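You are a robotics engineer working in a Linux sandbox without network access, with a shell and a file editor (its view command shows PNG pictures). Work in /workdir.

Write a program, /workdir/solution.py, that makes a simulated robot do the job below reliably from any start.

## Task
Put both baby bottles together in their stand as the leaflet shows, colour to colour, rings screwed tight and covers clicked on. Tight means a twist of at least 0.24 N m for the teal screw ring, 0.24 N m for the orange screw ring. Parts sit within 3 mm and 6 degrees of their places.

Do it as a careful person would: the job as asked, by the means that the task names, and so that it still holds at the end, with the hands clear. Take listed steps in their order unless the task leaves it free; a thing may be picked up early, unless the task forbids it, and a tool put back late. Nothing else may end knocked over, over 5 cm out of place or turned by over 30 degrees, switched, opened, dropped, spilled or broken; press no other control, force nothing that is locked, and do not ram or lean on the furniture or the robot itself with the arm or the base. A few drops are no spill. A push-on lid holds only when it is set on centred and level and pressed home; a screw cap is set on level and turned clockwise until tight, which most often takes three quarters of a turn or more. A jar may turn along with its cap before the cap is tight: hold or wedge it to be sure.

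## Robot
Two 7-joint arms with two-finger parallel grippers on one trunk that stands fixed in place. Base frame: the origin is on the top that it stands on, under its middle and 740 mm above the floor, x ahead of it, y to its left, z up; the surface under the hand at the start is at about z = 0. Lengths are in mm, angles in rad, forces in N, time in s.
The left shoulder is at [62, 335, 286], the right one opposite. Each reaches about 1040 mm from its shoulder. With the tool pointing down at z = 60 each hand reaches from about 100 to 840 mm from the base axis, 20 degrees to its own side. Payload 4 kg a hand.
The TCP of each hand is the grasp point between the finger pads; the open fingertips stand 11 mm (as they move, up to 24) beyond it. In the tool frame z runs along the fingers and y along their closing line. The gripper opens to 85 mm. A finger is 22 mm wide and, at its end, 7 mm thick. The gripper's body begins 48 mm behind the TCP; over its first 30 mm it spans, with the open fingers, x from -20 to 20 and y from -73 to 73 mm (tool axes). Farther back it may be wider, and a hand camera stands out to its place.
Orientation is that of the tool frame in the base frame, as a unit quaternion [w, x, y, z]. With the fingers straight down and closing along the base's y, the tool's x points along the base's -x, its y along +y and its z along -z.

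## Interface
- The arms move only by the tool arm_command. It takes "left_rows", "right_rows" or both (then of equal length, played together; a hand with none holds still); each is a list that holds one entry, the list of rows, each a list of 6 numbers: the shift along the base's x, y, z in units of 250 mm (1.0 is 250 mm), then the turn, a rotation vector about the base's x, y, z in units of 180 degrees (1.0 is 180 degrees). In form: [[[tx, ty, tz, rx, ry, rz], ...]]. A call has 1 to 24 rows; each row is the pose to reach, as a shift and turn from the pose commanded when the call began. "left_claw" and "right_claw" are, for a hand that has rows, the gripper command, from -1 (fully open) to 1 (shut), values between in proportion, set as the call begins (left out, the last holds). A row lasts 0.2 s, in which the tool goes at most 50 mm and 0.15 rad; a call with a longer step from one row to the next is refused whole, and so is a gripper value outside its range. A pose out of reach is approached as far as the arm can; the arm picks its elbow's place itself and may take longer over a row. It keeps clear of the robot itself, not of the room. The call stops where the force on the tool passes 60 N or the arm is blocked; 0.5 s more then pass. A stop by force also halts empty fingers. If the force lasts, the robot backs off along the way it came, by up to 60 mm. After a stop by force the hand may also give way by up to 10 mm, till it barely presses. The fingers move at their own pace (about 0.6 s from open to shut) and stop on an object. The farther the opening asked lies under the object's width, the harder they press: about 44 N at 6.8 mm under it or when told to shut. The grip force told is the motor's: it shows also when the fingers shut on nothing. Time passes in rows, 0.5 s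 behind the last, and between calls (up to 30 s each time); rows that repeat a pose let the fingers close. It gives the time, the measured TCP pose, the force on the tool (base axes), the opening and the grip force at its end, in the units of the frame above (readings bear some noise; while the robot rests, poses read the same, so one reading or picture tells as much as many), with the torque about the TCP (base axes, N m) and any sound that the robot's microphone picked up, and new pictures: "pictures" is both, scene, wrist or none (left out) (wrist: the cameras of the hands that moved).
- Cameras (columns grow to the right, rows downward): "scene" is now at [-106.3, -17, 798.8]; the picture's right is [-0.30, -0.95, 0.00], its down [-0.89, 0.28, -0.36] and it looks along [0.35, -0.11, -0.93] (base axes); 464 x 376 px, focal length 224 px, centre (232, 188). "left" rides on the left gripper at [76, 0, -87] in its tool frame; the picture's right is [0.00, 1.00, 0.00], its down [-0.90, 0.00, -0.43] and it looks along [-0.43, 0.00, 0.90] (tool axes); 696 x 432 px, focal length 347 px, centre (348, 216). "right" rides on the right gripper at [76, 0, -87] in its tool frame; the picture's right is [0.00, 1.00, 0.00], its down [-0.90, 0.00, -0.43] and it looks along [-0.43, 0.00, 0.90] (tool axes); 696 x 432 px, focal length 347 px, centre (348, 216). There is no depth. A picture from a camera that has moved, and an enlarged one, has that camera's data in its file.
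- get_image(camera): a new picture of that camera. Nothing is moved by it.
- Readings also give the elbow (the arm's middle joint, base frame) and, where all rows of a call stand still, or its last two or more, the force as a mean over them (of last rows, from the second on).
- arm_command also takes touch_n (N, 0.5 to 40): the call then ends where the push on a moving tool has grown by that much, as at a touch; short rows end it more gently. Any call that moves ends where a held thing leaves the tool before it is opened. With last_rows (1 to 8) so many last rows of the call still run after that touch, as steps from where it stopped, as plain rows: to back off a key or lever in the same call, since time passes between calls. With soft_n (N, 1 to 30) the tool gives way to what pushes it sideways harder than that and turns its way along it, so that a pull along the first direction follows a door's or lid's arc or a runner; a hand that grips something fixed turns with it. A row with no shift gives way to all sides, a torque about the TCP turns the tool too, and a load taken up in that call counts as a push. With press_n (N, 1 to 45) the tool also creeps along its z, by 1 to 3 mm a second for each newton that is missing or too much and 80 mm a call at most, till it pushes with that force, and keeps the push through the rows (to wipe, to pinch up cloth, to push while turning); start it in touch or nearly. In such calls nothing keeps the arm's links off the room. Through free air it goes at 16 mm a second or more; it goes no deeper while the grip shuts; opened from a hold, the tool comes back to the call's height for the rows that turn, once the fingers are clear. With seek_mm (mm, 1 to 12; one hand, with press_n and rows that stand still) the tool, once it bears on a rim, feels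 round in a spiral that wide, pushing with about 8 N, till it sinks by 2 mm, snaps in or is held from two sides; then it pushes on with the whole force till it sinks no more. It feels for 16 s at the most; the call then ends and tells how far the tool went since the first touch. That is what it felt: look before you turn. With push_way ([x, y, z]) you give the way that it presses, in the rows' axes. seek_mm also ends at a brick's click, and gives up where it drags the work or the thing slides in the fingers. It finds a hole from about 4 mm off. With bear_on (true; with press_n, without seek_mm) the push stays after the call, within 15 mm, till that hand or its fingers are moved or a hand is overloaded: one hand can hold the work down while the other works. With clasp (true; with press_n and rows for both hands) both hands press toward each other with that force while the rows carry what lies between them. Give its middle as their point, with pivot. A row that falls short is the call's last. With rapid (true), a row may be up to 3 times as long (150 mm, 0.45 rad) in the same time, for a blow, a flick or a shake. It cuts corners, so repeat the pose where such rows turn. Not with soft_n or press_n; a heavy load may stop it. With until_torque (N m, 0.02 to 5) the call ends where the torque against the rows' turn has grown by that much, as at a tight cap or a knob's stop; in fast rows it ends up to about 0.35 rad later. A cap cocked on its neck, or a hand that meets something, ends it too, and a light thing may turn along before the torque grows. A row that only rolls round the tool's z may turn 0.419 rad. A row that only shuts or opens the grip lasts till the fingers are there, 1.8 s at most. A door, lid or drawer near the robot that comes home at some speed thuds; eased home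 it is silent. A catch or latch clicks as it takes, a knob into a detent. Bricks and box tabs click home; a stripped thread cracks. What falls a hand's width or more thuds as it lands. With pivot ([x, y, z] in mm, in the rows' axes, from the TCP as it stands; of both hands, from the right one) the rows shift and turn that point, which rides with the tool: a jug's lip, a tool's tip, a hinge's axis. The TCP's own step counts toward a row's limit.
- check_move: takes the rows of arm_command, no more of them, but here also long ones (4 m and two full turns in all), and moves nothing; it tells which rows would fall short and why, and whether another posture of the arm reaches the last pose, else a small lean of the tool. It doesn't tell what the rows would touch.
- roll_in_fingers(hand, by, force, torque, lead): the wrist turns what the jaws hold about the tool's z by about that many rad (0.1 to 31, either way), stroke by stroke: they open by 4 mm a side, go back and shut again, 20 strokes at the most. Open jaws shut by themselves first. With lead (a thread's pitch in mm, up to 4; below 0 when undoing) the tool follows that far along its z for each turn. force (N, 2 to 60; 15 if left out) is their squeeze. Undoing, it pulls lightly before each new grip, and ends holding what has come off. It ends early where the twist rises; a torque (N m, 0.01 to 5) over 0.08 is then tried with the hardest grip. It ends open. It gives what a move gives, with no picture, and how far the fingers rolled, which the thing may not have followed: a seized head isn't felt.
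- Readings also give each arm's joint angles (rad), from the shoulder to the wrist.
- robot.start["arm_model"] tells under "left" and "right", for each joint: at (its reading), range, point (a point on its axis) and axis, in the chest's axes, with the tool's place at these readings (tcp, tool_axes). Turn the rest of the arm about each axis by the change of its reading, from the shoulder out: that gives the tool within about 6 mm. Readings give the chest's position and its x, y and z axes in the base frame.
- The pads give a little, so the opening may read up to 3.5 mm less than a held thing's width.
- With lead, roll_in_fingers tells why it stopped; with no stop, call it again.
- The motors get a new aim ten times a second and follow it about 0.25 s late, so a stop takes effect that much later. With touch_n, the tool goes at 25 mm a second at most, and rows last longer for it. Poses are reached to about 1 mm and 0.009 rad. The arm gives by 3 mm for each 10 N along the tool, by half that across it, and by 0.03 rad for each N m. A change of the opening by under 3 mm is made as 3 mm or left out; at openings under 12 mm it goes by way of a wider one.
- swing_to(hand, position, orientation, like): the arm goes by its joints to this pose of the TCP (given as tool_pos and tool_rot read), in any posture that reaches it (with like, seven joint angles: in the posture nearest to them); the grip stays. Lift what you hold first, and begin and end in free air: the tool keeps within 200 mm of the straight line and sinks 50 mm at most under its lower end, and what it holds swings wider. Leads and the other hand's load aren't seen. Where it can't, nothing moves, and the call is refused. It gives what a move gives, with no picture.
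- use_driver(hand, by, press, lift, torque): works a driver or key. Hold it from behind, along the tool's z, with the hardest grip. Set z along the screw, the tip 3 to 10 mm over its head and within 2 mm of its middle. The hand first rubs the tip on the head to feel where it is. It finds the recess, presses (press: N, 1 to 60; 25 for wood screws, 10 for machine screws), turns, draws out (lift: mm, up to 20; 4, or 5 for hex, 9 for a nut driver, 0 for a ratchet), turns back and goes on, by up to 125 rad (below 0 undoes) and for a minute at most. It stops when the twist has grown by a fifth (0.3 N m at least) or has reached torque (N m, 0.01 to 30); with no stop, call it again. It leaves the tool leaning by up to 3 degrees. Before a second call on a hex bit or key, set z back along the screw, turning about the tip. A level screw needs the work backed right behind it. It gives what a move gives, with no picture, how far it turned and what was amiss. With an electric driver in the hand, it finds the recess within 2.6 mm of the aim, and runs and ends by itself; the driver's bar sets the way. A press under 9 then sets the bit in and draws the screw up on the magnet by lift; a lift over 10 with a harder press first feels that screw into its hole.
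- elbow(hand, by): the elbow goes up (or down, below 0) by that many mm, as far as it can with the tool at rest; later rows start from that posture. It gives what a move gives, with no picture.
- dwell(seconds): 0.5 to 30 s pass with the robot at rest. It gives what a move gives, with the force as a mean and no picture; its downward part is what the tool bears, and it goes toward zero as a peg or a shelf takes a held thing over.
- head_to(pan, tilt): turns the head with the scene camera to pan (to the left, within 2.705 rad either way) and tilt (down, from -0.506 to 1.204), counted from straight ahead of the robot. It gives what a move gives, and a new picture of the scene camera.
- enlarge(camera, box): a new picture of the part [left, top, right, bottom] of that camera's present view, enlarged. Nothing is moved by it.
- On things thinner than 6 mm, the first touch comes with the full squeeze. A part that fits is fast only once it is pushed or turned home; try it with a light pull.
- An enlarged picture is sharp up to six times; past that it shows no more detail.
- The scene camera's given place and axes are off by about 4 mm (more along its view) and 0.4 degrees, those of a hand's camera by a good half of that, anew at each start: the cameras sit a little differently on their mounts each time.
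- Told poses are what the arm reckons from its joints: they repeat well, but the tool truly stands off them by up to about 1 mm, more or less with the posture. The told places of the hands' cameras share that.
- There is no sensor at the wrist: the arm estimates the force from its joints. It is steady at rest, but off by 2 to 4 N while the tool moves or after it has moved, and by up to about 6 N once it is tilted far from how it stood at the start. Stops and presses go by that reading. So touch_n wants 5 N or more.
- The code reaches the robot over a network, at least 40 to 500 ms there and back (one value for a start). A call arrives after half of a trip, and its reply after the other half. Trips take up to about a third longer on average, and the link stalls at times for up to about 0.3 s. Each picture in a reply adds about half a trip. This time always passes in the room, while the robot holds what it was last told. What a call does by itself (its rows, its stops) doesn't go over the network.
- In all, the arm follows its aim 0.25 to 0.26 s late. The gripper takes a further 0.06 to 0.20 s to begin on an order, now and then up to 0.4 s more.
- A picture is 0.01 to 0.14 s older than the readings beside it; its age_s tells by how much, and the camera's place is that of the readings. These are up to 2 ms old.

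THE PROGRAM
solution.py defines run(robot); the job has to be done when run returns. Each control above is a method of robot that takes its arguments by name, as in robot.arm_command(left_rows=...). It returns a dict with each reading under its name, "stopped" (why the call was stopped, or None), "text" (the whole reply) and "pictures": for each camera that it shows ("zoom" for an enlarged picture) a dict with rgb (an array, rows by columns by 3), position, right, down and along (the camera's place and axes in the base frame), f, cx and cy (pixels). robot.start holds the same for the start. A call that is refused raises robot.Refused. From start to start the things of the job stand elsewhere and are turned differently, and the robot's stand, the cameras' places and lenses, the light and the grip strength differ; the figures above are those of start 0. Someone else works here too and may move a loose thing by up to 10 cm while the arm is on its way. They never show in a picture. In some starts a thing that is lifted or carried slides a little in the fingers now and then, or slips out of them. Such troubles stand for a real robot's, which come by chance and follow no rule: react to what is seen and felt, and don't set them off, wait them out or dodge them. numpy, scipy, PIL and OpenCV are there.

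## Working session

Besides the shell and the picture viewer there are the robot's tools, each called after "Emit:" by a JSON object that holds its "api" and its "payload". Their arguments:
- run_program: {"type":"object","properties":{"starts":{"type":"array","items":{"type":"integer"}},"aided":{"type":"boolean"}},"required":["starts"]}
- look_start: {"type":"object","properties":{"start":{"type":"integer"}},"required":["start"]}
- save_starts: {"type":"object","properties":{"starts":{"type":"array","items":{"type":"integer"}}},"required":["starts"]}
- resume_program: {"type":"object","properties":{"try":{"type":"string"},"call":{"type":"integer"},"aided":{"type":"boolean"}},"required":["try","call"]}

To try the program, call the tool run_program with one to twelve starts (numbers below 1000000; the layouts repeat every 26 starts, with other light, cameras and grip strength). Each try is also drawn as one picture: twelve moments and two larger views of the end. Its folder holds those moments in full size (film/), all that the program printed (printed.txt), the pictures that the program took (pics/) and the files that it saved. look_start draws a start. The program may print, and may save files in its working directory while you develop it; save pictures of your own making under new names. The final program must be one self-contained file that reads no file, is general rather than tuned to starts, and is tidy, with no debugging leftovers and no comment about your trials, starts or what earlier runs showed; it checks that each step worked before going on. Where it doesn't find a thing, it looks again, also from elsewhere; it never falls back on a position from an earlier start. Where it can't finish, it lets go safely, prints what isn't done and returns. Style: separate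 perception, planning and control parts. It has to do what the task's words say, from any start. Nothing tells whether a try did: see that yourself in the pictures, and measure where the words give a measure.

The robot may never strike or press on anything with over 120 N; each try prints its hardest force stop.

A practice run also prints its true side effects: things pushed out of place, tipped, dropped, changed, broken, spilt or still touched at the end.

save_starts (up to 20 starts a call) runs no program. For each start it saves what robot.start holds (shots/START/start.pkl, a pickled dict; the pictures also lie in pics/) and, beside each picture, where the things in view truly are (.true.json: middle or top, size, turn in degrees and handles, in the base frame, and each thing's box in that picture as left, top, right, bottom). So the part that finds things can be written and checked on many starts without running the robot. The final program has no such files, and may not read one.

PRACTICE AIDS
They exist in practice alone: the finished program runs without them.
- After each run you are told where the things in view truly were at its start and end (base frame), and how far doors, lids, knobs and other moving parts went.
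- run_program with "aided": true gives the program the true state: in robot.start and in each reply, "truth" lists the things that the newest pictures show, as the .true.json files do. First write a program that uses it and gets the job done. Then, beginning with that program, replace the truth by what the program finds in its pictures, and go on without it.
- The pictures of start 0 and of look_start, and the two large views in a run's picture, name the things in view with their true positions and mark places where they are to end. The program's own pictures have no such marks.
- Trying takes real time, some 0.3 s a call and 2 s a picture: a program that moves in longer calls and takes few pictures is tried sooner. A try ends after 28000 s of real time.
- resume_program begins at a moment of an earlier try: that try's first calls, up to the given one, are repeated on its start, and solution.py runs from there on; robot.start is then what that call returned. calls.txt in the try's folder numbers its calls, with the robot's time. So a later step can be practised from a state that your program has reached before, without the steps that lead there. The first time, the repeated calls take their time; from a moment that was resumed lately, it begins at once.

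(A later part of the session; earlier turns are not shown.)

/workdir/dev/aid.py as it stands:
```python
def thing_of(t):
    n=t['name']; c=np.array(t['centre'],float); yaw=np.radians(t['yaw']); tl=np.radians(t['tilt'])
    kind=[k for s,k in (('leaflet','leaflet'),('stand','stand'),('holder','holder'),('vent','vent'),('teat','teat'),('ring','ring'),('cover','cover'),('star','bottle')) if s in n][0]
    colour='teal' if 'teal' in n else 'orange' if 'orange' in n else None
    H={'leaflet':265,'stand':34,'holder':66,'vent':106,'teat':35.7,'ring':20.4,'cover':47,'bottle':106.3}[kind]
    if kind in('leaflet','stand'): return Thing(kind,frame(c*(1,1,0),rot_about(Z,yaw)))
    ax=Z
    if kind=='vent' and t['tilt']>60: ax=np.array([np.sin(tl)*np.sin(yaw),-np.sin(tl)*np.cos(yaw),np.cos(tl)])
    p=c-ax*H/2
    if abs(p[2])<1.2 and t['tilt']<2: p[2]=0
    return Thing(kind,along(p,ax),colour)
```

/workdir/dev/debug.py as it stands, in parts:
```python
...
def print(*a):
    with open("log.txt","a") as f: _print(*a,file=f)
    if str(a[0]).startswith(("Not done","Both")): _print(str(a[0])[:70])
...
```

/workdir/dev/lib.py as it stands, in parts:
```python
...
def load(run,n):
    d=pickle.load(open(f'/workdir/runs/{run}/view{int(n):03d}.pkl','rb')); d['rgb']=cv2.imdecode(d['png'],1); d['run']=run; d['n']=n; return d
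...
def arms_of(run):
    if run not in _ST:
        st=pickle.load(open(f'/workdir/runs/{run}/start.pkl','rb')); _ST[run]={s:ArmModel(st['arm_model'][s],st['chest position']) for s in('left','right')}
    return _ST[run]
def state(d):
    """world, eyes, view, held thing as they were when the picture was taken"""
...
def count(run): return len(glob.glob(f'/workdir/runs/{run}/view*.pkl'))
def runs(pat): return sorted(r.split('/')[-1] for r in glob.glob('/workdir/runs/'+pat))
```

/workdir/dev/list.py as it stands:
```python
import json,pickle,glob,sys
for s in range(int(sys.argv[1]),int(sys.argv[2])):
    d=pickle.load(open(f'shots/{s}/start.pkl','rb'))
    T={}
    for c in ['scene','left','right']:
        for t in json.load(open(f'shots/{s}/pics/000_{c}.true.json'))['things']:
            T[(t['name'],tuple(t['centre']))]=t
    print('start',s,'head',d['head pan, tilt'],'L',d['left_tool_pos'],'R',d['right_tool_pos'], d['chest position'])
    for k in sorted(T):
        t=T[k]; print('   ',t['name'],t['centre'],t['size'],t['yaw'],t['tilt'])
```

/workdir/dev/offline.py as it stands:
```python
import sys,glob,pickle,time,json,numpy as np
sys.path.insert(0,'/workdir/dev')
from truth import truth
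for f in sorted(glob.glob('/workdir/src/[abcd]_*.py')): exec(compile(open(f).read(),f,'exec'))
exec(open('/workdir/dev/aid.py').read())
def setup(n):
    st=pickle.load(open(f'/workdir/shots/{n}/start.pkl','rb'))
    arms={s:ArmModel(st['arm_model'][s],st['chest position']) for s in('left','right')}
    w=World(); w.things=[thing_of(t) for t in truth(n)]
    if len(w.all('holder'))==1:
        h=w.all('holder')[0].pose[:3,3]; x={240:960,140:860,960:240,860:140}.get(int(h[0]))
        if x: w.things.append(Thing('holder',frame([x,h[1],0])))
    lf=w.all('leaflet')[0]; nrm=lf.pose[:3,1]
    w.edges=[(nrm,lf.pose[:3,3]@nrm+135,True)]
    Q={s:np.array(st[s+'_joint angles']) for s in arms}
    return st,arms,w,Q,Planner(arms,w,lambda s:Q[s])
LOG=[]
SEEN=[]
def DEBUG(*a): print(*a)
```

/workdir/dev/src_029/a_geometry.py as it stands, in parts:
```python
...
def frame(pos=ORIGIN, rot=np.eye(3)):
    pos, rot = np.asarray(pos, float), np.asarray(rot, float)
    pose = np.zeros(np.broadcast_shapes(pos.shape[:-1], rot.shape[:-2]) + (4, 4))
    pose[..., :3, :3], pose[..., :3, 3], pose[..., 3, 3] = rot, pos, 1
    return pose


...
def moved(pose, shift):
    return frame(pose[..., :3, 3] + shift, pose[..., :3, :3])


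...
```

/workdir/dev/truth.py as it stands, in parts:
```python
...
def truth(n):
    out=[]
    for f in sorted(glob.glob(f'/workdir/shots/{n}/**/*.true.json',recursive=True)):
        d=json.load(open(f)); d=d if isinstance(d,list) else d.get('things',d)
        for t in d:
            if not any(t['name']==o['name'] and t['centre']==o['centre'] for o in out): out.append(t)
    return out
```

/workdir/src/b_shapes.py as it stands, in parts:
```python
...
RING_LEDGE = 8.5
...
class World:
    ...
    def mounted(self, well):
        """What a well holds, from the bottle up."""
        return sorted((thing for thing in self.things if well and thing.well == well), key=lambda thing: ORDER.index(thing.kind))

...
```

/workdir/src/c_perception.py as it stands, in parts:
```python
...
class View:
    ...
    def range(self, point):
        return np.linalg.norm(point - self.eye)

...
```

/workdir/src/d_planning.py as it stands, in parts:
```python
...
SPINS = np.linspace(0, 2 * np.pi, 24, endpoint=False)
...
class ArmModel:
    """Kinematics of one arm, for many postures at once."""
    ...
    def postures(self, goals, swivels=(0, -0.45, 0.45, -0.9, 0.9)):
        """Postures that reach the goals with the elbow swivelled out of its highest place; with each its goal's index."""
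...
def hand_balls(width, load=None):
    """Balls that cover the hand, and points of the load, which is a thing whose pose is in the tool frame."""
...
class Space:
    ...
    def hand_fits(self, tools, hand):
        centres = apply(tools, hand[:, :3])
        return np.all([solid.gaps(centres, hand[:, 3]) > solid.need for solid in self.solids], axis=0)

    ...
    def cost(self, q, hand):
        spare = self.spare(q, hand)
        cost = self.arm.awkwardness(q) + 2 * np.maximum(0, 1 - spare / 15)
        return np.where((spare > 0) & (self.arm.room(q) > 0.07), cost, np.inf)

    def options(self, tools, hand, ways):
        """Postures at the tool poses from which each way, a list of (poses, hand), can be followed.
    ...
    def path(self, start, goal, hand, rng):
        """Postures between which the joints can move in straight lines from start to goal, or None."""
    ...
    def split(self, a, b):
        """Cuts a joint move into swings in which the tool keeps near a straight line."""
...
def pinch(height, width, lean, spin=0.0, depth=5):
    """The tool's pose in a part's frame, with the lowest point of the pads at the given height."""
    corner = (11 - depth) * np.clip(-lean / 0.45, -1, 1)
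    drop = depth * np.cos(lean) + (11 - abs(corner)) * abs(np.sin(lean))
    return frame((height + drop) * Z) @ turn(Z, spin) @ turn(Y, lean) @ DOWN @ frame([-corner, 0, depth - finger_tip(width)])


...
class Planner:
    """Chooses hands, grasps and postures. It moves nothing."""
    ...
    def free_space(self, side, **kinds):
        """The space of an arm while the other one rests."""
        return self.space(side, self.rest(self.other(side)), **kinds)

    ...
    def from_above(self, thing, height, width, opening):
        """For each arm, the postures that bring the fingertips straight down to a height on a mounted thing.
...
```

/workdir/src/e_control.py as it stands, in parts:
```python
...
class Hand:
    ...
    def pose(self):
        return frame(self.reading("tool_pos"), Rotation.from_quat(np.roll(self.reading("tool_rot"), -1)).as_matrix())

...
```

```bash
cd /workdir; sed -n 271,530p src/c_perception.py; cat dev/debug.py dev/lib.py dev/sum.sh dev/log.sh
```

```text
        return (view.covered(leaflet.pieces()) * gains).sum(), tuple(place), leaflet

    best = max(gain((x, y, 0)) for x in range(-400, 401, 50) for y in (-300, -240, -180, 180, 240, 300))
    for step in (24, 12, 12, 6):
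        best = max(gain(place) for place in best[1] + box((-step, 0, step), (-step, 0, step), (-step / 200, 0, step / 200)))
    return best[2]


class TableMap:
    """The table top as a view shows it from near enough, in its contrast to the bare wood."""
    STEP = 4

    def __init__(self, view, table, known):
        x, y = np.meshgrid(*(np.arange(-length / 2 + 10, length / 2 - 10, self.STEP) for length in TABLE))
        self.view, self.points = view, apply(table.pose, np.stack([x, y, 0 * x], axis=-1))
        pixels, ranges = view.project(self.points), np.linalg.norm(self.points - view.eye, axis=-1)
        self.open = (ranges < 2.3 * min(view.f, view.eye[2])) & in_sight(view, view.free(known), pixels)
        colour = view.read(view.colour, pixels)
        self.wood = np.median(colour[self.open], axis=0) if self.open.any() else ORIGIN
        self.contrast = colour - self.wood

    def smoothed(self, values, size):
        sums, weights = (cv2.GaussianBlur((image * self.open).astype(np.float32), (0, 0), size / self.STEP) for image in (values, 1))
        return sums / (weights + 0.05)

    def spots(self, thing):
        """The places where the thing's colour stands out most from what is round it, at the height of its middle."""
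        size = min(np.ptp(np.concatenate(SHAPES[thing.kind]), axis=0)[:2])
        shade = np.clip(self.contrast @ tint(thing), -1.5, 1.5) * (unlikeness(self.contrast, contrast(thing)) < 4)
        relief = (self.smoothed(shade, 0.3 * size) - self.smoothed(shade, size)) * self.open
        peaks = (relief > 0.13) & (relief == ndimage.maximum_filter(relief, int(size / self.STEP)))
        points = self.points[peaks][np.argsort(-relief[peaks])[:10]]
        return points + (self.view.eye - points) * thing.middle()[2] / self.view.eye[2]


def unlikeness(seen, usual):
    spread = 0.02 + 0.3 * np.linalg.norm(usual[1:])
    return np.linalg.norm((seen - usual) / (0.45, spread, spread), axis=-1)


def star_colour(inside):
    """The colour of a bottle's stars, from the colours within its outline; None if they do not tell."""
    _, teal, orange = np.median(inside, axis=0) - np.percentile(inside, 1, axis=0)
    return "teal" if teal > max(0.13, 1.2 * orange) else "orange" if orange > max(0.24, 2.8 * teal) else None


def reversed_ends(view, stand, free):
    """Whether the stand's plate plainly shows its fuller corners at what is thought to be its rounder end."""
    corners = view.project(apply(stand.pose, box((-81, 81), (-33, 33), (3,))))
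    sight = in_sight(view, free & (1 - view.covered(stand.pieces()[1:], 1)), corners).reshape(2, 2)
    chroma = contrast(stand) * (0, 1, 1)
    plate = (view.read(view.colour, corners) @ chroma / (chroma @ chroma)).reshape(2, 2)
    if sight.any(axis=1).all(): SEEN.append(('ends', round(plate[1, sight[1]].mean() - plate[0, sight[0]].mean(), 2)))
    return sight.any(axis=1).all() and plate[1, sight[1]].mean() - plate[0, sight[0]].mean() > 0.4


def identify(view, thing, spot, tilt, free):
    """The best match at a spot of a thing that lies at a tilt."""
    count = 24 if thing.kind in ("vent", "stand") else 12 if 0 < tilt < 3 else 1
    poses = [resting(thing.kind, turn(Z, heading) @ turn(Y, tilt)) for heading in np.arange(count) * 2 * np.pi / count]
    poses = [moved(pose, (spot - Thing(thing.kind, pose).middle()) * (1, 1, 0)) for pose in poses]
    return locate(view, replace(thing, pose=poses[0]), free, poses, max(20, 0.3 * np.ptp(np.concatenate(SHAPES[thing.kind]), axis=0).max()), ON_TABLE)


def discover(view, table, known, wanted, tipped):
    """Things of the wanted kinds that a view shows on the table, the surest first. Some may overlap."""
    top, found = TableMap(view, table, known), []
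    for kind, colour in dict.fromkeys((thing.kind, thing.colour if thing.kind != "bottle" else None) for thing in wanted):
        for spot in top.spots(Thing(kind, resting(kind, np.eye(4)), colour)):
            free = view.free(known, spot)
            for tilt in RESTS[kind][:None if tipped else 1]:
                match = identify(view, Thing(kind, None, colour), spot, tilt, free)
                thing = Thing(kind, match.pose, colour)
                inside = view.colour[(view.covered(thing.pieces()) & free) > 0]
                if match.holds() and len(inside):
                    off_colour = unlikeness(np.median(inside, axis=0) - top.wood, contrast(thing))
                    thing.colour = star_colour(inside) if kind == "bottle" else colour
                    merit = match.worth() - 0.2 * max(0, off_colour - 0.8) + 0.1 * (kind == "bottle" and thing.colour is not None)
                    LOG.append((thing, match, tilt == RESTS[kind][0], off_colour, merit))
                    if merit > 0.58:
                        found.append((merit - 0.25 * (tilt != RESTS[kind][0]), thing))
    return [thing for _, thing in sorted(found, key=lambda pair: -pair[0])]


def weigh(view, thing, match, doubt):
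    """Weighs a match against a thing's known place and its doubt. Gives the new pose and the new doubt.

    A view tells less the farther off it is and the flatter it looks; a place far from the known one is taken as it is."""
    ray, shift = thing.middle() - view.eye, (replace(thing, pose=match.pose).middle() - thing.middle())[:2]
    spread = 0.006 * np.linalg.norm(ray) / min(1, match.shown + 0.3)
    noise = spread**2 * (np.eye(2) + np.outer(ray[:2], ray[:2]) / (ray[2]**2 + 100))
    trust = np.linalg.inv(doubt + noise)
    if shift @ trust @ shift > 16:
        return match.pose, noise
    gain = doubt @ trust
    pose = moved(match.pose, np.r_[gain @ shift - shift, 0]) if np.trace(gain) > 0.3 else thing.pose
    return pose, gain @ noise + 0.5 * np.eye(2)


class Eyes:
    """Keeps the world in line with the pictures."""

    def __init__(self, world):
        self.world = world
        self.corrections = {"left": ORIGIN, "right": ORIGIN}  # of the hand cameras' places, in the tool frame

    def hand_view(self, picture, robot, side, tool, width):
        view = View(picture, robot, tool[:3, :3] @ self.corrections[side])
        view.held = [apply(tool, piece) for piece in finger_pieces(width)]
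        return view

    def calibrate(self, side, thing, views, tools):
        """Corrects a hand camera's place so that a thing, seen as the wrist rolls, stands still and on the table."""
        matches = [locate(view, thing, self.free(view, thing), [thing.pose], 12, UPRIGHT) for view in views]
        seen = np.concatenate([match.pose[:3, 3] for match in matches])
        terms = np.concatenate([np.c_[np.eye(3)[:, :2], -tool[:3, :3]] for tool in tools])
        solution = np.linalg.lstsq(terms, seen, rcond=None)[0]
        good = all(match.score > 0.7 and match.shown > 0.6 for match in matches) and np.abs(terms @ solution - seen).max() < 1.5
        DEBUG('calibrate', side, thing, solution.round(2), (terms @ solution - seen).round(2), [(round(m.score, 2), round(m.shown, 2)) for m in matches])
        if good:
            self.corrections[side] = self.corrections[side] + solution[2:]
        return good

    def room(self, view):
        """Finds the table and the leaflet. The table stands in a corner: behind the leaflet and on its right."""
        votes = wood_votes(view)
        table = find_table(view, votes)
        leaflet = find_leaflet(view, votes, table)
        for _ in range(2):
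            table.pose = fit(view, table, view.free([leaflet]), (30, 30, 0.1, 0.001, 0.001, 0.03)).pose
        self.world.things = [leaflet] + [thing for thing in self.world.things if thing.kind != "leaflet"]
        self.world.table, facing = table, leaflet.pose[:3, 0] + leaflet.pose[:3, 1]
        self.world.edges = [(normal, table.pose[:3, 3] @ normal + length / 2, normal @ facing > 0)
                            for axis, length in zip(table.pose[:3, :2].T, TABLE) for normal in (axis, -axis)]

    def free(self, view, thing):
        """A mask of the picture where nothing else hides a thing or can be taken for it."""
        others = [other for other in self.world.things if other is not thing
                  and not (thing.well and other.well == thing.well and other.kind in ("bottle", "vent"))]
        alike = [piece for other in others for piece in other.pieces()
                 if (thing.kind, other.kind, other.colour) == ("cover", "ring", thing.colour)
                 or (thing.well and (thing.kind, other.kind) == ("bottle", "leaflet"))]
        return view.free(others, thing.middle()) & (1 - view.covered(alike, 3))

    def refit(self, view, thing):
        """Seeks a thing where it is thought to be, and close by if the view does not plainly show it there."""
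        if view.range(thing.middle()) > 2 * view.f or not view.frames(thing):
            return Match(thing.pose, 0, 0)
        free, slack = self.free(view, thing), LEVEL if thing.well else ON_TABLE
        match = fit(view, thing, free, slack)
        if match.shown > 0.2 and match.score < 0.9:
            other = locate(view, thing, free, [thing.pose], 12 if thing.well else 20, slack)
            match = other if other.holds() and other.score > match.score + (0.15 if thing.well else 0) else match
        if thing.kind == "stand" and match.holds() and not any(other.well for other in self.world.things):
            match.pose = match.pose @ turn(Z, np.pi * reversed_ends(view, replace(thing, pose=match.pose), free))
        SEEN.append((str(thing), thing.well, round(match.score, 2), round(match.shown, 2), round(distance(match.pose, thing.pose), 1)))
        return match

    def note(self, view, thing, match):
        pose, thing.doubt = weigh(view, thing, match, thing.doubt)
        self.world.move(thing, pose)

    def review(self, view):
        """Measures the things on the table anew and seeks the lost ones. Gives those that the view shows."""
        seen = []
        for thing in [thing for thing in self.world.things if thing.kind in RESTS and not thing.well]:
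            match = self.refit(view, thing)
            if match.holds():
                self.note(view, thing, match)
                seen.append(thing)
            elif match.fails():
                self.world.lose(thing)
        while self.world.lost and (found := self.retrieve(view)):
            seen += found
        for well in COLOURS if self.world.all("stand") and self.world.upset else ():
            self.retrieve_seated(view, well)
        return seen

    def retrieve_seated(self, view, well):
        """Takes a lost part back into the world if the view shows it set on a well's bottle."""
        stack = self.world.mounted(well)
        for thing in self.world.missing():
            if (thing.kind,) == ORDER[len(stack):len(stack) + 1] and thing.colour in (None, well):
                seat = self.world.seat(thing.kind, well)
                part = replace(thing, pose=seat, well=well)
                poses = [seat] + [frame([*seat[:2, 3], RING_TIGHT])] * (thing.kind == "ring")
                match = locate(view, part, self.free(view, part), poses, 5, LEVEL)
                SEEN.append(('seated? ' + str(part), round(match.score, 2), round(match.shown, 2)))
                if match.score > 0.7 and match.shown > 0.5 and view.range(part.middle()) < view.f:
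                    self.world.regain(thing, frame([*seat[:2, 3], match.pose[2, 3]]))
                    thing.well = well
                    return

    def retrieve(self, view):
        """Takes lost things that the view shows back into the world."""
        world, found, taken = self.world, [], view.covered([])
        wanted = [thing for thing in world.lost if not thing.well]
        for new in discover(view, world.table, world.things, wanted, world.upset):
            mask = view.covered(new.pieces())
            alike = [thing for thing in wanted if thing not in found and thing.kind == new.kind and new.colour in (None, thing.colour)]
            if len({thing.colour for thing in alike}) == 1 and (mask & taken).sum() < 0.1 * mask.sum():
                found.append(min(alike, key=lambda thing: distance(thing.pose, new.pose)))
                world.regain(found[-1], new.pose)
                taken |= mask
        return found

    def on_stand(self, view, well):
        """Measures anew where a well and what it holds stand. Gives False if the view shows that something is gone."""
        world, stand = self.world, self.world.all("stand")[0]
        base = self.refit(view, stand)
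        if base.holds():
            self.note(view, stand, base)
        tops = {colour: self.refit(view, world.mounted(colour)[-1]) for colour in COLOURS if world.mounted(colour)}
        for colour, match in tops.items():
            bottle, top = world.mounted(colour)[0], world.mounted(colour)[-1]
            if match.holds():
                pose, bottle.doubt = weigh(view, top, match, bottle.doubt)
                world.shift_stack(colour, (pose - top.pose)[:3, 3])
                world.follow_stacks()
        if not tops.get(well, base).fails():
            return True
        if base.fails() or not any(match.holds() for match in (base, *tops.values())):
            world.lose(stand)
        elif world.mounted(well)[-1].kind == "bottle":
            return True
        else:
            world.lose(world.mounted(well)[-1])
        self.review(view)
        return False

    def in_hand(self, view, part, tool, width):
        """Measures a held part, which may have slid in the fingers. Gives False if the view shows that it is not there.

        A slide along the line of sight changes the picture little, so it has to show more plainly than one across."""
        squeeze = tool @ np.diag([1, min(1, (width + 0.5) / FITTINGS[part.kind].width) if part.kind in SOFT else 1, 1, 1]) @ np.linalg.inv(tool)
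        held, free = replace(part, pose=squeeze @ part.pose), self.free(view, part)
        still = fit(view, held, free, (2, 1, 0.02, 0.001, 0.001, 0.001), tool)
        slid = locate(view, held, free, [held.pose], 12, (5, 1, 5, 0.001, 0.001, 0.001), tool)
        margin = 0.1 + 0.2 * (unit((slid.pose - still.pose)[:3, 3]) @ unit(held.middle() - view.eye))**2
        match = slid if slid.score > still.score + margin * (distance(still.pose, held.pose) < 2) else still
        SEEN.append(('held ' + str(part), match is slid, round(still.score, 2), round(slid.score, 2), round(match.shown, 2), round(distance(still.pose, held.pose), 1), round(distance(slid.pose, still.pose), 1)))
        if match.holds():
            part.pose = match.pose @ np.linalg.inv(held.pose) @ part.pose
        view.held += part.pieces()
        return match.score > 0.4 or match.shown < 0.5

    def set_on(self, view, part):
        """Looks how a mounted part sits, and notes it if it is askew. Gives False if it is not there."""
        free = self.free(view, part)
        right = fit(view, part, free, LEVEL)
        SEEN.append(('set ' + str(part), round(right.score, 2), round(right.shown, 2), (right.pose - part.pose)[:3, 3].round(1).tolist()))
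        if not right.fails() or part.kind in SUNK:
            return not right.fails()
        other = locate(view, part, free, [moved(part.pose, rise * Z) for rise in (-5, 0, 7)], 8, ANY_WAY)
        SEEN.append(('other', round(other.score, 2), (other.pose - part.pose)[:3, 3].round(1).tolist(), round(tilt_of(other.pose), 2)))
        if other.holds():
            part.pose = other.pose
        return other.holds()
import pickle,inspect
_print=print
def print(*a):
    with open("log.txt","a") as f: _print(*a,file=f)
    if str(a[0]).startswith(("Not done","Both")): _print(str(a[0])[:70])
LOG=[];SEEN=[];JOB=None;NV=[0]
def DEBUG(*a): print('  [%.0f]'%JOB.link.readings['clock'],*a)
def _flush():
    if SEEN: print('     v%d'%(NV[0]-1),' | '.join(str(x).replace('np.float64','').replace('np.float32','').replace('np.True_','T').replace('np.False_','F').replace("'",'').replace(', ',',').replace('None,','').replace('(','').replace(')','') for x in SEEN if not(isinstance(x,tuple) and len(x)==5 and x[3]<0.2))); SEEN.clear()
    for t,m,u,c,me in LOG:
        if me>0.5 and NV[0]>1: print('     cand',t,t.middle()[:2].round(),u,'%.2f %.2f c%.1f m%.2f'%(m.score,m.shown,c,me))
    LOG.clear()
def _save(pic,**k):
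    _flush()
    d={a:b for a,b in pic.items() if a!='rgb'}; d['png']=cv2.imencode('.png',pic['rgb'])[1]; d.update(k); d['truth']=JOB.link.readings.get('truth')
    d['things']=[(t.kind,t.colour,t.well,t.pose) for t in JOB.world.things]; d['lost']=[(t.kind,t.colour,t.well,t.pose) for t in JOB.world.lost]
    d['clock']=JOB.link.readings['clock']; d['Q']={s:h.joints for s,h in JOB.hands.items()}; d['table']=JOB.world.table and JOB.world.table.pose; d['upset']=JOB.world.upset
    pickle.dump(d,open('view%03d.pkl'%NV[0],'wb')); NV[0]+=1
_look,_mosaic,_init,_report=Job.look,mosaic,Job.__init__,Job.report
def look(self,hand):
    real=self.link.picture; st=inspect.stack(); where=st[1].function if st[1].function not in('check_stand','attempt') else st[2].function
    def picture(cam):
        p=real(cam); _save(p,side=hand.side,tool=hand.pose,width=hand.width,load=hand.load and (hand.load.kind,hand.load.colour),hold=hand.hold,where=where,corr=self.eyes.corrections[hand.side]); SEEN.append('%s:%s@%.0f'%(where,hand.side[0],self.link.readings['clock'])); return p
    self.link.picture=picture
    try: return _look(self,hand)
    finally: self.link.picture=real
def mosaic(tiles):
    m=_mosaic(tiles); _save(m,where='mosaic'); return m
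def init(self,robot):
    global JOB; JOB=self; _init(self,robot); pickle.dump({k:v for k,v in robot.start.items() if k!='pictures'},open('start.pkl','wb'))
def report(self,text): _flush(); _report(self,text)
Job.look,Job.__init__,Job.report=look,init,report
import sys,glob,pickle,time,numpy as np
sys.path.insert(0,'/workdir/dev')
for f in sorted(glob.glob('/workdir/src/[abcd]_*.py')): exec(compile(open(f).read(),f,'exec'))
exec(open('/workdir/dev/aid.py').read())
np.set_printoptions(precision=2,suppress=True,linewidth=200)
LOG=[];SEEN=[]
def DEBUG(*a): print(*a)
def load(run,n):
    d=pickle.load(open(f'/workdir/runs/{run}/view{int(n):03d}.pkl','rb')); d['rgb']=cv2.imdecode(d['png'],1); d['run']=run; d['n']=n; return d
_ST={}
def arms_of(run):
    if run not in _ST:
        st=pickle.load(open(f'/workdir/runs/{run}/start.pkl','rb')); _ST[run]={s:ArmModel(st['arm_model'][s],st['chest position']) for s in('left','right')}
    return _ST[run]
def state(d):
    """world, eyes, view, held thing as they were when the picture was taken"""
    w=World(); w.things=[Thing(k,p,c,wl) for k,c,wl,p in d['things']]; w.lost=[Thing(k,p,c,wl) for k,c,wl,p in d['lost']]
    w.table=d['table'] is not None and Thing('table',d['table']); w.upset=d['upset']; e=Eyes(w); A=arms_of(d['run'])
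    lf=w.all('leaflet')
    if lf:
        facing=lf[0].pose[:3,0]+lf[0].pose[:3,1]
        w.edges=[(n,w.table.pose[:3,3]@n+l/2,n@facing>0) for a,l in zip(w.table.pose[:3,:2].T,TABLE) for n in(a,-a)]
    if 'side' not in d: return w,e,View(d,MAST_PIECES+[p for s in A for p in A[s].pieces(d['Q'][s])]),None
    e.corrections[d['side']]=d['corr']
    v=e.hand_view(d,MAST_PIECES+[p for s in A for p in A[s].pieces(d['Q'][s])[:-4]],d['side'],d['tool'],d['width'])
    return w,e,v,d['load'] and Thing(d['load'][0],d['tool']@d['hold'],d['load'][1])
def tile(d,v,ts,label='',size=110,out=390,gain=1.3,at=None):
    c=v.project((ts[0].middle() if at is None else np.array(at,float))[None])[0]; k=out/(2*size); M=np.array([[k,0,-(c[0]-size)*k],[0,k,-(c[1]-size)*k]])
    im=cv2.warpAffine(np.clip(d['rgb'][...,::-1]*float(gain),0,255).astype(np.uint8),M,(out,out),flags=cv2.INTER_CUBIC)
    for t,col in zip(ts,[(0,255,0),(0,0,255),(255,255,0),(255,0,255)]*5):
        for p in (v.project(Outline(v,t).points)+0.5)@M[:,:2].T+M[:,2]-0.5: cv2.circle(im,(int(round(p[0]*4)),int(round(p[1]*4))),3,col,-1,shift=2)
    cv2.putText(im,label,(3,14),0,0.5,(0,255,255),1); return im
def sheet(ims,cols=4):
    ims=list(ims)
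    while len(ims)%cols: ims.append(np.zeros_like(ims[0]))
    cv2.imwrite('/workdir/view/v.png',np.vstack([np.hstack(ims[i:i+cols]) for i in range(0,len(ims),cols)]))
def count(run): return len(glob.glob(f'/workdir/runs/{run}/view*.pkl'))
def runs(pat): return sorted(r.split('/')[-1] for r in glob.glob('/workdir/runs/'+pat))
# usage: sum.sh BATCH : troubles of each run
for d in /workdir/runs/$1_*; do echo "== ${d##*/} $(grep -c 'is in place' $d/log.txt) steps, $(tail -1 $d/calls.txt | cut -d' ' -f2) s, twist $(grep -o 'twist of [0-9.]*' $d/log.txt | cut -c10- | tr '\n' ' ') $(tail -1 $d/log.txt | cut -c1-30)"; grep -E "^[0-9]+ s:|CRASH|Error|INJECT" $d/log.txt | grep -v -E "is in place|took a twist" | cut -c1-${2:-110} | head -${3:-8}; done
# usage: log.sh RUN [pattern] [width]: compact log
grep -v "cand " /workdir/runs/$1/log.txt | grep -E "${2:-^[0-9]|^  \[|^[A-Z]}" | sed 's/np.float64//g' | cut -c1-${3:-220}
```

```bash
cd /workdir; sh dev/log.sh 031_start113 | tail -22; tail -12 runs/031_start113/log.txt | cut -c1-260; ls runs/031_start113 | tail -8; echo; sh dev/log.sh 031_start108 | tail -14; tail -16 runs/031_start108/log.txt | cut -c1-260
```

```text
  [104] lower teal bottle [0.  0.6 1.1] [1.5 3.9 5. ] 38.9 15.5
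109 s: the bottle of the teal bottle is in place
  [143] lower orange bottle [0.1 0.8 0.4] [2.3 2.4 5.3] 38.0 16.0
148 s: the bottle of the orange bottle is in place
  [195] lower vent [-0.2 -0.3 -1.2] [2.6 2.2 1.2] 36.0 12.2
200 s: the vent of the teal bottle is in place
  [233] lower vent [-0.  -0.7 -0.5] [2.5 2.1 1.5] 36.4 9.9
238 s: the vent of the orange bottle is in place
  [277] lower teat [0.2 0.2 6.5] [2.5 3.  1.8] 28.4 18.0
  [281] lower teat [-0.4  0.4 -0.9] [0.8 1.1 1.9] 28.8 0.3
286 s: the teat of the teal bottle is in place
  [339] lower teat [ 0.2 -0.8  9. ] [-0.5  0.9  2.8] 25.2 4.1
  [343] lower teat [ 0.1  0.3 -0.3] [-0.4 -0.5  2.3] 29.2 0.5
348 s: the teat of the orange bottle is in place
  [381] lower teal ring [-0.1 -0.2  0.2] [1.8 0.1 4.4] 52.7 23.6
386 s: no hand can come over the teal ring
388 s: no hand can come over the teal ring
390 s: no hand can come over the teal ring
390 s: no hand can come over the teal ring
390 s: no hand can come over the teal ring
390 s: no hand can come over the teal ring
Not done: the ring of the teal bottle, the ring of the orange bottle, the cover of the teal bottle, the cover of the orange bottle
     v55 mount:l@371 | held teal ring,False,0.99,0.98,0.88,0.9,0.5 | stand,0.94,0.23,0.7 | teat,teal,0.99,0.66,0.8
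     v56 lower:l@373 | held teal ring,False,0.98,0.99,0.88,0.4,1.6 | stand,0.96,0.22,0.9 | teat,orange,1.0,0.5,1.2
  [381] lower teal ring [-0.1 -0.2  0.2] [1.8 0.1 4.4] 52.7 23.6
     v57 lower:l@377 | held teal ring,False,0.99,0.99,0.88,0.3,0.9 | stand,0.93,0.3,0.7
     v58 mount:l@384 | set teal ring,1.0,0.64,[-0.3,0.3,-0.0]
386 s: no hand can come over the teal ring
388 s: no hand can come over the teal ring
390 s: no hand can come over the teal ring
390 s: no hand can come over the teal ring
390 s: no hand can come over the teal ring
390 s: no hand can come over the teal ring
Not done: the ring of the teal bottle, the ring of the orange bottle, the cover of the teal bottle, the cover of the orange bottle
view051.pkl
view052.pkl
view053.pkl
view054.pkl
view055.pkl
view056.pkl
view057.pkl
view058.pkl

  [194] lower vent [ 0.4 -0.  -0.4] [ 2.4 -0.1  1. ] 36.5 8.1
198 s: the vent of the teal bottle is in place
  [284] lower vent [ 0.3 -0.4 -0.1] [ 2.4 -0.7  0.9] 36.0 7.7
288 s: the vent of the orange bottle is in place
  [321] lower teat [1.4 0.1 9. ] [-0.7 -0.3  1.2] 25.2 4.3
  [324] lower teat [ 0.4 -0.1 -0.2] [ 0.4 -0.1  0.9] 28.8 0.0
329 s: the teat of the teal bottle is in place
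350 s: the teat slipped out of the right hand
355 s: no way to take the teat
359 s: no way to take the teat
363 s: no way to take the teat
363 s: no way to take the teat
363 s: no way to take the teat
Not done: the teat of the orange bottle, the ring of the teal bottle, the ring of the orange bottle, the cover of the teal bottle, the cover of the orange bottle
  [324] lower teat [ 0.4 -0.1 -0.2] [ 0.4 -0.1  0.9] 28.8 0.0
     v44 lower:r@319 | held teat,False,1.0,1.0,0.61,0.1,0.6 | stand,0.85,0.38,2.2 | vent,teal,1.0,0.45,0.4
     v45 mount:r@327 | set teat,1.0,1.0,[0.1,-0.3,0.0]
329 s: the teat of the teal bottle is in place
     v46 take:r@335 | orange ring,0.98,0.53,1.4 | teat,0.98,1.0,0.7 | orange cover,0.94,0.78,1.9
     v47 take:r@337 | orange ring,0.97,0.48,0.7 | teat,1.0,1.0,0.3 | orange cover,1.0,0.39,0.6
     v48 take:r@348 | held teat,False,0.97,0.98,0.51,0.3,0.3
350 s: the teat slipped out of the right hand
     v49 look_at:r@355 | orange ring,0.98,1.0,0.6 | stand,0.73,0.31,2.4 | orange cover,1.0,0.89,0.8
     cand teat [654. -88.] False 0.87 1.00 c0.4 m0.87
355 s: no way to take the teat
359 s: no way to take the teat
363 s: no way to take the teat
363 s: no way to take the teat
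363 s: no way to take the teat
Not done: the teat of the orange bottle, the ring of the teal bottle, the ring of the orange bottle, the cover of the teal bottle, the cover of the orange bottle
```

```bash
cd /workdir/dev; cat > t_tmp.py <<'E'
from lib import *
run='031_start113'; d=load(run,58); w,e,v,h=state(d); A=arms_of(run)
P=Planner(A,w,lambda s:d['Q'][s])
ring=[t for t in w.things if t.kind=='ring' and t.well][0]
print(ring.pose[:3,3],[ (s,np.linalg.norm((ring.pose[:3,3]-A[s].shoulder)[:2])) for s in A])
for t in w.things: print(t,t.well,t.pose[:3,3])
print(len(P.from_above(ring,RING_LEDGE,48.4,64)))
tools = frame(ring.pose[:3, 3]) @ np.array([pinch(RING_LEDGE,48.4, 0, spin) for spin in SPINS])
for s in A:
    sp=P.free_space(s,close=w.mounted(ring.well)); hand=hand_balls(64)
    print(s,sp.hand_fits(tools,hand).sum(), A[s].upper,A[s].fore,A[s].hand)
    i,q=A[s].postures(tools); print(len(i), q[:,3].min() if len(i) else None, np.isfinite(sp.cost(q,hand)).sum() if len(i) else 0)
    for up in (10,20,30,40,50):
        print(up,len(sp.options(tools,hand,[[(moved(tools,up*Z),hand)]])[0]))
E
python3 t_tmp.py; python3 list.py 0 26 | grep -i -E "stand" | head -30
```

```text
[701.18 -31.56 106.  ] [('left', np.float64(736.2346808341597)), ('right', np.float64(707.2839718418546))]
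leaflet None [ 712. -265.    0.]
holder None [240.13  25.35  -0.02]
orange ring None [338.03  17.85  -0.02]
stand None [652.82 -25.26   0.01]
orange cover None [485.47 113.99   0.01]
holder None [960.74  25.6   -0.01]
teal bottle teal [701.18 -31.56   7.  ]
orange bottle orange [604.27 -18.66   7.  ]
vent teal [701.18 -31.56  21.  ]
vent orange [604.27 -18.66  21.  ]
teat teal [701.18 -31.56 115.  ]
teal cover None [787.02 150.02  -0.  ]
teat orange [604.27 -18.66 115.  ]
teal ring teal [701.18 -31.56 106.  ]
0
left 24 420.7963112722269 314.37781327840435 309.50037781636263
0 None 0
10 0
20 0
30 0
40 0
50 0
right 24 420.7792582624525 314.3687283943459 309.50015751990975
207 0.31437318066152214 207
10 207
20 205
30 205
40 34
50 0Traceback (most recent call last):
  File "/workdir/dev/list.py", line 3, in <module>
    d=pickle.load(open(f'shots/{s}/start.pkl','rb'))
                  ~~~~^^^^^^^^^^^^^^^^^^^^^^^^^^^^^
FileNotFoundError: [Errno 2] No such file or directory: 'shots/0/start.pkl'
```

```bash
cd /workdir; cat dev/truth.py; cat > dev/t_tmp.py <<'E'
import sys; sys.path.insert(0,'/workdir/dev')
from lib import *
import json
for n in range(40):
    st=pickle.load(open(f'/workdir/shots/{n}/start.pkl','rb'))
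    A={s:ArmModel(st['arm_model'][s],st['chest position']) for s in('left','right')}
    T=json.load(open(glob.glob(f'/workdir/shots/{n}/pics/*scene*.true.json')[0]))
    T=T['things'] if isinstance(T,dict) and 'things' in T else T
    s=[t for t in T if 'stand' in str(t.get('name'))]
    if not s: print(n,'none'); continue
    s=s[0]
    if n==0: print(s)
    c=np.array(s.get('middle') or s.get('top')); a=np.radians(s['turn'] if 'turn' in s else s['turn_deg'])
    out=[]
    for k in (-48,48):
        p=c+k*np.array([np.cos(a),np.sin(a),0]); out.append([round(np.linalg.norm((p-A[x].shoulder)[:2])) for x in A])
    print(n,c.round(),out,A['left'].shoulder.round())
E
python3 dev/t_tmp.py
```

```text
import json,glob,numpy as np
def truth(n):
    out=[]
    for f in sorted(glob.glob(f'/workdir/shots/{n}/**/*.true.json',recursive=True)):
        d=json.load(open(f)); d=d if isinstance(d,list) else d.get('things',d)
        for t in d:
            if not any(t['name']==o['name'] and t['centre']==o['centre'] for o in out): out.append(t)
    return out
{'name': 'bottle stand', 'centre': [215.0, -200.0, 17.0], 'size': [180.0, 84.0, 34.0], 'yaw': -90.0, 'tilt': 0, 'foot_top_z': [0.0, 34.0], 'box': [227, 162, 274, 192]}Traceback (most recent call last):
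  File "/workdir/dev/t_tmp.py", line 13, in <module>
    c=np.array(s.get('middle') or s.get('top')); a=np.radians(s['turn'] if 'turn' in s else s['turn_deg'])
                                                                                            ~^^^^^^^^^^^^
KeyError: 'turn_deg'
```

```bash
cd /workdir; cat > dev/t_tmp.py <<'E'
import sys; sys.path.insert(0,'/workdir/dev')
from lib import *
from truth import truth
for n in range(26):
    st=pickle.load(open(f'/workdir/shots/{n}/start.pkl','rb'))
    A={s:ArmModel(st['arm_model'][s],st['chest position']) for s in('left','right')}
    s=[t for t in truth(n) if 'stand' in t['name']]
    if not s: print(n,'none'); continue
    s=s[0]
    c=np.array(s['centre']); a=np.radians(s['yaw'])
    out=[]
    for k in (-48,48):
        p=c+k*np.array([np.cos(a),np.sin(a),0]); out.append([round(np.linalg.norm((p-A[x].shoulder)[:2])) for x in A])
    print(n,c.round(),s['yaw'],out,A['left'].shoulder.round())
E
python3 dev/t_tmp.py; cd dev; python3 - <<'E'
from lib import *
for r in runs('031_*'):
    n=count(r); first=None;last=None
    for i in range(n):
        d=load(r,i)
        for t in d['truth'] or []:
            if 'stand' in t['name']:
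                first=first or t; last=t
    print(r,int(r.split('start')[1])%26,first['centre'],first['yaw'],last['centre'],last['yaw'])
E
```

```text
0 [ 215. -200.   17.] -90.0 [[506, 236], [599, 175]] [ 60. 330. 286.]
1 [537.  -3.  17.] 51.0 [[580, 532], [587, 624]] [ 60. 330. 286.]
2 [521. -63.  17.] 108.0 [[647, 525], [565, 545]] [ 60. 330. 286.]
3 [610. -57.  17.] 176.0 [[714, 656], [632, 573]] [ 60. 330. 286.]
4 [ 637. -194.   17.] 116.0 [[824, 605], [735, 584]] [ 60. 330. 286.]
5 [ 478. -176.   17.] -88.0 [[619, 463], [695, 433]] [ 60. 330. 286.]
6 [508. 135.  17.] -23.0 [[441, 630], [537, 664]] [ 60. 330. 286.]
7 [439. -32.  17.] -157.0 [[545, 529], [507, 436]] [ 60. 330. 286.]
8 [537. 125.  17.] 17.0 [[484, 617], [557, 703]] [ 60. 330. 286.]
9 [651. -25.  17.] 173.0 [[734, 705], [646, 626]] [ 60. 330. 286.]
10 [633. -60.  17.] 3.0 [[656, 589], [732, 678]] [ 60. 330. 286.]
11 [607.   7.  17.] -175.0 [[675, 686], [597, 600]] [ 60. 330. 286.]
12 [ 515. -186.   17.] 151.0 [[733, 511], [643, 446]] [ 60. 330. 286.]
13 [689. 188.  17.] 172.0 [[693, 848], [597, 783]] [ 60. 330. 286.]
14 [ 591. -121.   17.] -96.0 [[671, 594], [725, 550]] [ 60. 330. 286.]
15 [196. 142.  17.] 50.0 [[248, 448], [225, 535]] [ 60. 330. 286.]
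16 [ 589. -136.   17.] -97.0 [[679, 587], [733, 543]] [ 60. 330. 286.]
17 [ 579. -212.   17.] -94.0 [[719, 548], [783, 520]] [ 60. 330. 286.]
18 [ 523. -114.   17.] -178.0 [[676, 555], [609, 467]] [ 60. 330. 286.]
19 [545. 148.  17.] 91.0 [[538, 649], [502, 715]] [ 60. 330. 286.]
20 [412. 206.  17.] 115.0 [[408, 617], [341, 668]] [ 60. 330. 286.]
21 [335. 138.  17.] 152.0 [[383, 547], [288, 543]] [ 60. 330. 286.]
22 [567.  38.  17.] 27.0 [[560, 579], [613, 674]] [ 60. 330. 286.]
23 [ 269. -101.   17.] -71.0 [[431, 336], [527, 290]] [ 60. 330. 286.]
24 [481. 165.  17.] 128.0 [[494, 642], [411, 661]] [ 60. 330. 286.]
25 [243. -33.  17.] 90.0 [[450, 309], [364, 391]] [ 60. 330. 286.]
031_start104 0 [215.0, -200.0, 17.0] -90.0 [215.0, -201.0, 17.0] -90.0
031_start105 1 [537.0, -3.0, 17.0] 51.0 [538.0, -3.0, 17.0] 51.0
031_start106 2 [521.0, -63.0, 17.0] 108.0 [522.0, -63.0, 17.0] 107.0
031_start107 3 [610.0, -57.0, 17.0] 176.0 [610.0, -57.0, 17.0] 175.0
031_start108 4 [637.0, -194.0, 17.0] 116.0 [637.0, -194.0, 17.0] 116.0
031_start109 5 [478.0, -176.0, 17.0] -88.0 [479.0, -176.0, 17.0] -88.0
031_start110 6 [508.0, 135.0, 17.0] -23.0 [509.0, 135.0, 17.0] -23.0
031_start111 7 [439.0, -32.0, 17.0] -157.0 [439.0, -32.0, 17.0] -158.0
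031_start113 9 [651.0, -25.0, 17.0] 173.0 [651.0, -25.0, 17.0] 173.0
031_start115 11 [607.0, 7.0, 17.0] -175.0 [608.0, 7.0, 17.0] -176.0
031_start124 20 [412.0, 206.0, 17.0] 115.0 [413.0, 204.0, 17.0] 115.0
031_start125 21 [335.0, 138.0, 17.0] 152.0 [334.0, 137.0, 17.0] 152.0
```

```bash
cd /workdir; for d in runs/031_*; do echo $d $(stat -c %y $d/start.pkl | cut -c12-19) $(stat -c %y $d/log.txt | cut -c12-19) $(wc -l < $d/calls.txt) calls $(ls $d/view*.pkl | wc -l) views $(tail -1 $d/calls.txt | cut -d' ' -f2); done; cut -d' ' -f3- runs/031_start105/calls.txt | sed 's/^s *//' | cut -d' ' -f1-2 | cut -c1-24 | sort | uniq -c | sort -rn | head; head -5 runs/031_start105/calls.txt | cut -c1-200; grep -h -E "slipped" runs/0[23]*/log.txt | head -40
```

```text
runs/031_start104 16:40:37 17:15:16 643 calls 99 views 1012.9
runs/031_start105 16:40:36 17:14:53 517 calls 84 views 1039.4
runs/031_start106 16:41:05 17:42:45 968 calls 87 views 1416.8
runs/031_start107 16:40:57 17:13:25 602 calls 95 views 901.9
runs/031_start108 16:41:04 16:51:10 206 calls 50 views 375.3
runs/031_start109 16:40:10 17:10:33 528 calls 87 views 899.7
runs/031_start110 16:40:10 17:08:00 533 calls 89 views 837.0
runs/031_start111 16:41:04 17:10:43 531 calls 88 views 898.9
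runs/031_start113 16:40:37 16:51:13 239 calls 59 views 393.6
runs/031_start115 16:40:37 17:20:05 603 calls 89 views 1095.3
runs/031_start124 16:40:10 17:13:35 614 calls 99 views 1031.6
runs/031_start125 16:40:11 17:16:23 584 calls 91 views 1001.5
    304 arm_command
     84 get_image
     79 swing_to
     44 dwell
      6 enlarge
1 4.2 s swing_to
2 7.3 s swing_to
3 10.3 s swing_to
4 10.8 s get_image
5 11.9 s enlarge
276 s: the vent slipped out of the right hand
295 s: the vent slipped out of the right hand
350 s: the teat slipped out of the right hand
163 s: the vent slipped out of the left hand
281 s: the teat slipped out of the left hand
```

```bash
cd /workdir; cat dev/t_plan.py; cat dev/aid.py; cat dev/ed.py; cat dev/views.py
```

```text
exec(open('/workdir/dev/offline.py').read())
for n in map(int,sys.argv[1:]):
    st,arms,w,Q,P=setup(n); out=[]; t0=time.time()
    for s in arms: Q[s]=P.rest(s)
    for kind in ORDER:
        for col in COLOURS:
            c=w.loose(kind,col)
            if not c: out.append(kind+' missing'); continue
            part=c[0]; g=P.direct(part,col); tag=''
            if not g:
                g=P.relay(part,col); tag='R'
            if not g: out.append(f'{kind} FAIL {part.pose[:2,3].round()}')
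            else:
                nm=g.key[2]
                out.append(f"{kind[0]}{tag}{g.side[0]}{nm if not isinstance(nm,tuple) else str(nm)+str(g.key[3])}:{g.cost:.1f}")
                o=P.other(g.side); Q[o]=P.rest(o)
                way=P.space(g.side).path(Q[g.side],g.posture,hand_balls(g.opening),P.rng)
                out[-1]+=f'/{len(way) if way else "NOPATH"}'; Q[g.side]=g.lifted
            part.pose=w.seat(kind,col); part.well=col
    print(n,'%.0fs'%(time.time()-t0),' '.join(out),flush=True)
def thing_of(t):
    n=t['name']; c=np.array(t['centre'],float); yaw=np.radians(t['yaw']); tl=np.radians(t['tilt'])
    kind=[k for s,k in (('leaflet','leaflet'),('stand','stand'),('holder','holder'),('vent','vent'),('teat','teat'),('ring','ring'),('cover','cover'),('star','bottle')) if s in n][0]
    colour='teal' if 'teal' in n else 'orange' if 'orange' in n else None
    H={'leaflet':265,'stand':34,'holder':66,'vent':106,'teat':35.7,'ring':20.4,'cover':47,'bottle':106.3}[kind]
    if kind in('leaflet','stand'): return Thing(kind,frame(c*(1,1,0),rot_about(Z,yaw)))
    ax=Z
    if kind=='vent' and t['tilt']>60: ax=np.array([np.sin(tl)*np.sin(yaw),-np.sin(tl)*np.cos(yaw),np.cos(tl)])
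    p=c-ax*H/2
    if abs(p[2])<1.2 and t['tilt']<2: p[2]=0
    return Thing(kind,along(p,ax),colour)
def edit(p,*pairs):
    p='/workdir/'+p; s=open(p).read()
    for a,b in pairs:
        if isinstance(a,tuple):
            i=s.index(a[0]); j=s.index(a[1],i) if a[1] else len(s); s=s[:i]+b+s[j:]
        else:
            assert s.count(a)==1,(p,a,s.count(a)); s=s.replace(a,b)
    open(p,'w').write(s)
import sys,pickle,glob,cv2,numpy as np
def load(f):
    d=pickle.load(open(f,'rb')); d['rgb']=cv2.imdecode(d['png'],1); return d
if __name__=='__main__':
    run=sys.argv[1]; fs=sorted(glob.glob(f'/workdir/runs/{run}/view*.pkl'))
    if len(sys.argv)==2:
        for f in fs:
            d=pickle.load(open(f,'rb')); print(f[-7:-4],d['clock'],d['where'],d.get('side'),d.get('width'),d.get('load'),d['tool'][:3,3].round() if 'tool' in d else '')
    else:
        cols=int(sys.argv[2]); sc=float(sys.argv[3]); ims=[]
        for k in sys.argv[4:]:
            d=load(fs[int(k)]); im=cv2.resize(d['rgb'][...,::-1],None,fx=sc,fy=sc,interpolation=cv2.INTER_AREA); cv2.putText(im,f"{k} {d['where']} {d['clock']}",(3,14),0,0.5,(0,255,255),1); ims.append(im)
        h=max(i.shape[0] for i in ims); w=max(i.shape[1] for i in ims); M=np.zeros((-(-len(ims)//cols)*h,cols*w,3),np.uint8)
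        for k,i in enumerate(ims): r,c=divmod(k,cols); M[r*h:r*h+i.shape[0],c*w:c*w+i.shape[1]]=i
        cv2.imwrite('/workdir/view/v.png',M)
```

```bash
cd /workdir; sh dev/log.sh 031_start106 "^[0-9]|twist|stroke" 250 | tail -42
```

```text
116 s: the bottle of the teal bottle is in place
156 s: the bottle of the orange bottle is in place
192 s: the vent of the teal bottle is in place
238 s: the vent of the orange bottle is in place
281 s: the teat of the teal bottle is in place
318 s: the teat of the orange bottle is in place
  [392] stroke [[0.0, 135.7], [0.9, 136.5], [1.7, 135.9], [2.6, 135.1], [3.5, 133.5], [4.3, 132.8], [5.2, 132.1]] 130.1
  [421] stroke [[5.2, 132.1], [6.1, 131.5], [6.9, 130.5], [7.8, 130.1], [8.7, 129.7], [9.5, 128.6], [10.4, 128.4]] 130.1
  [442] stroke [[6.1, 131.5], [6.9, 130.5], [7.8, 130.1], [8.7, 129.7], [9.5, 128.6], [10.4, 128.4], [11.3, 128.4]] 130.1
  [513] twist 0.47 -0.33 [ 0.32 -0.07 -0.16] [0.03 0.06 0.66] 31.9 32.0 52.9 52.4
513 s: the teal ring took a twist of 0.47 N m
537 s: the ring of the teal bottle is in place
  [609] stroke [[0.0, 135.7], [0.9, 137.2], [1.7, 136.4], [2.6, 135.7], [3.5, 133.2], [4.3, 132.7], [5.2, 132.2]] 130.1
  [639] stroke [[5.2, 132.2], [6.1, 131.6], [6.9, 131.0], [7.8, 130.3], [8.7, 129.3], [9.5, 128.7], [10.4, 128.8]] 130.1
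  [659] stroke [[6.1, 131.6], [6.9, 131.0], [7.8, 130.3], [8.7, 129.3], [9.5, 128.7], [10.4, 128.8], [11.3, 128.8]] 130.1
  [737] twist 0.26 -0.15 [-0.62  0.44 -0.12] [ 0.06 -0.24  0.35] 31.9 30.5 53.6 52.0
  [771] twist 0.18 -0.15 [-0.63  0.42 -0.04] [0.15 0.25 0.18] 31.7 29.5 53.1 52.0
  [804] twist -0.07 -0.15 [-0.53  0.09  0.33] [ 0.1   0.21 -0.21] 32.2 29.0 52.9 52.0
  [839] twist -0.06 -0.15 [-0.55  0.24  0.14] [ 0.02  0.04 -0.03] 32.0 30.0 52.9 52.4
  [872] twist -0.1 -0.15 [-0.22  0.44  0.39] [-0.19 -0.3  -0.37] 31.8 29.8 52.9 52.4
  [907] twist 0.06 -0.15 [-0.42  0.42  0.04] [ 0.23  0.14 -0.14] 31.5 30.0 52.9 52.4
  [940] twist -0.07 -0.15 [-0.53  0.2   0.27] [ 0.06  0.19 -0.19] 31.7 29.7 52.9 52.0
  [974] twist 0.04 -0.15 [-0.38  0.36  0.18] [-0.03  0.05 -0.15] 31.6 30.7 52.9 52.4
  [1008] twist -0.05 -0.15 [-0.35  0.29  0.34] [-0.09  0.05 -0.29] 31.8 30.0 52.9 52.4
  [1042] twist -0.03 -0.15 [-0.4   0.33  0.23] [ 0.05  0.08 -0.16] 31.6 30.6 52.9 52.4
  [1076] twist -0.08 -0.15 [-0.42  0.44  0.28] [-0.12 -0.02 -0.03] 31.9 30.3 52.9 52.4
  [1110] twist -0.24 -0.15 [-0.49  0.34  0.4 ] [ 0.02  0.09 -0.13] 31.9 30.3 52.9 52.4
1139 s: the orange ring took only -0.24 N m
  [1173] stroke [[0.0, 133.1], [0.9, 132.8], [1.7, 132.1], [2.6, 131.7], [3.5, 129.3], [4.3, 129.0], [5.2, 129.0]] 130.1
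  [1252] twist 0.33 -0.29 [-0.58  0.3  -0.08] [ 0.04 -0.12  0.38] 31.8 31.1 52.9 52.4
  [1286] twist 0.53 -0.29 [-0.18  0.12 -0.17] [-0.11 -0.14  0.3 ] 31.8 30.6 52.9 52.4
1286 s: the orange ring took a twist of 0.53 N m
1310 s: the ring of the orange bottle is in place
1360 s: the cover of the teal bottle is in place
1411 s: the cover of the orange bottle is in place
```

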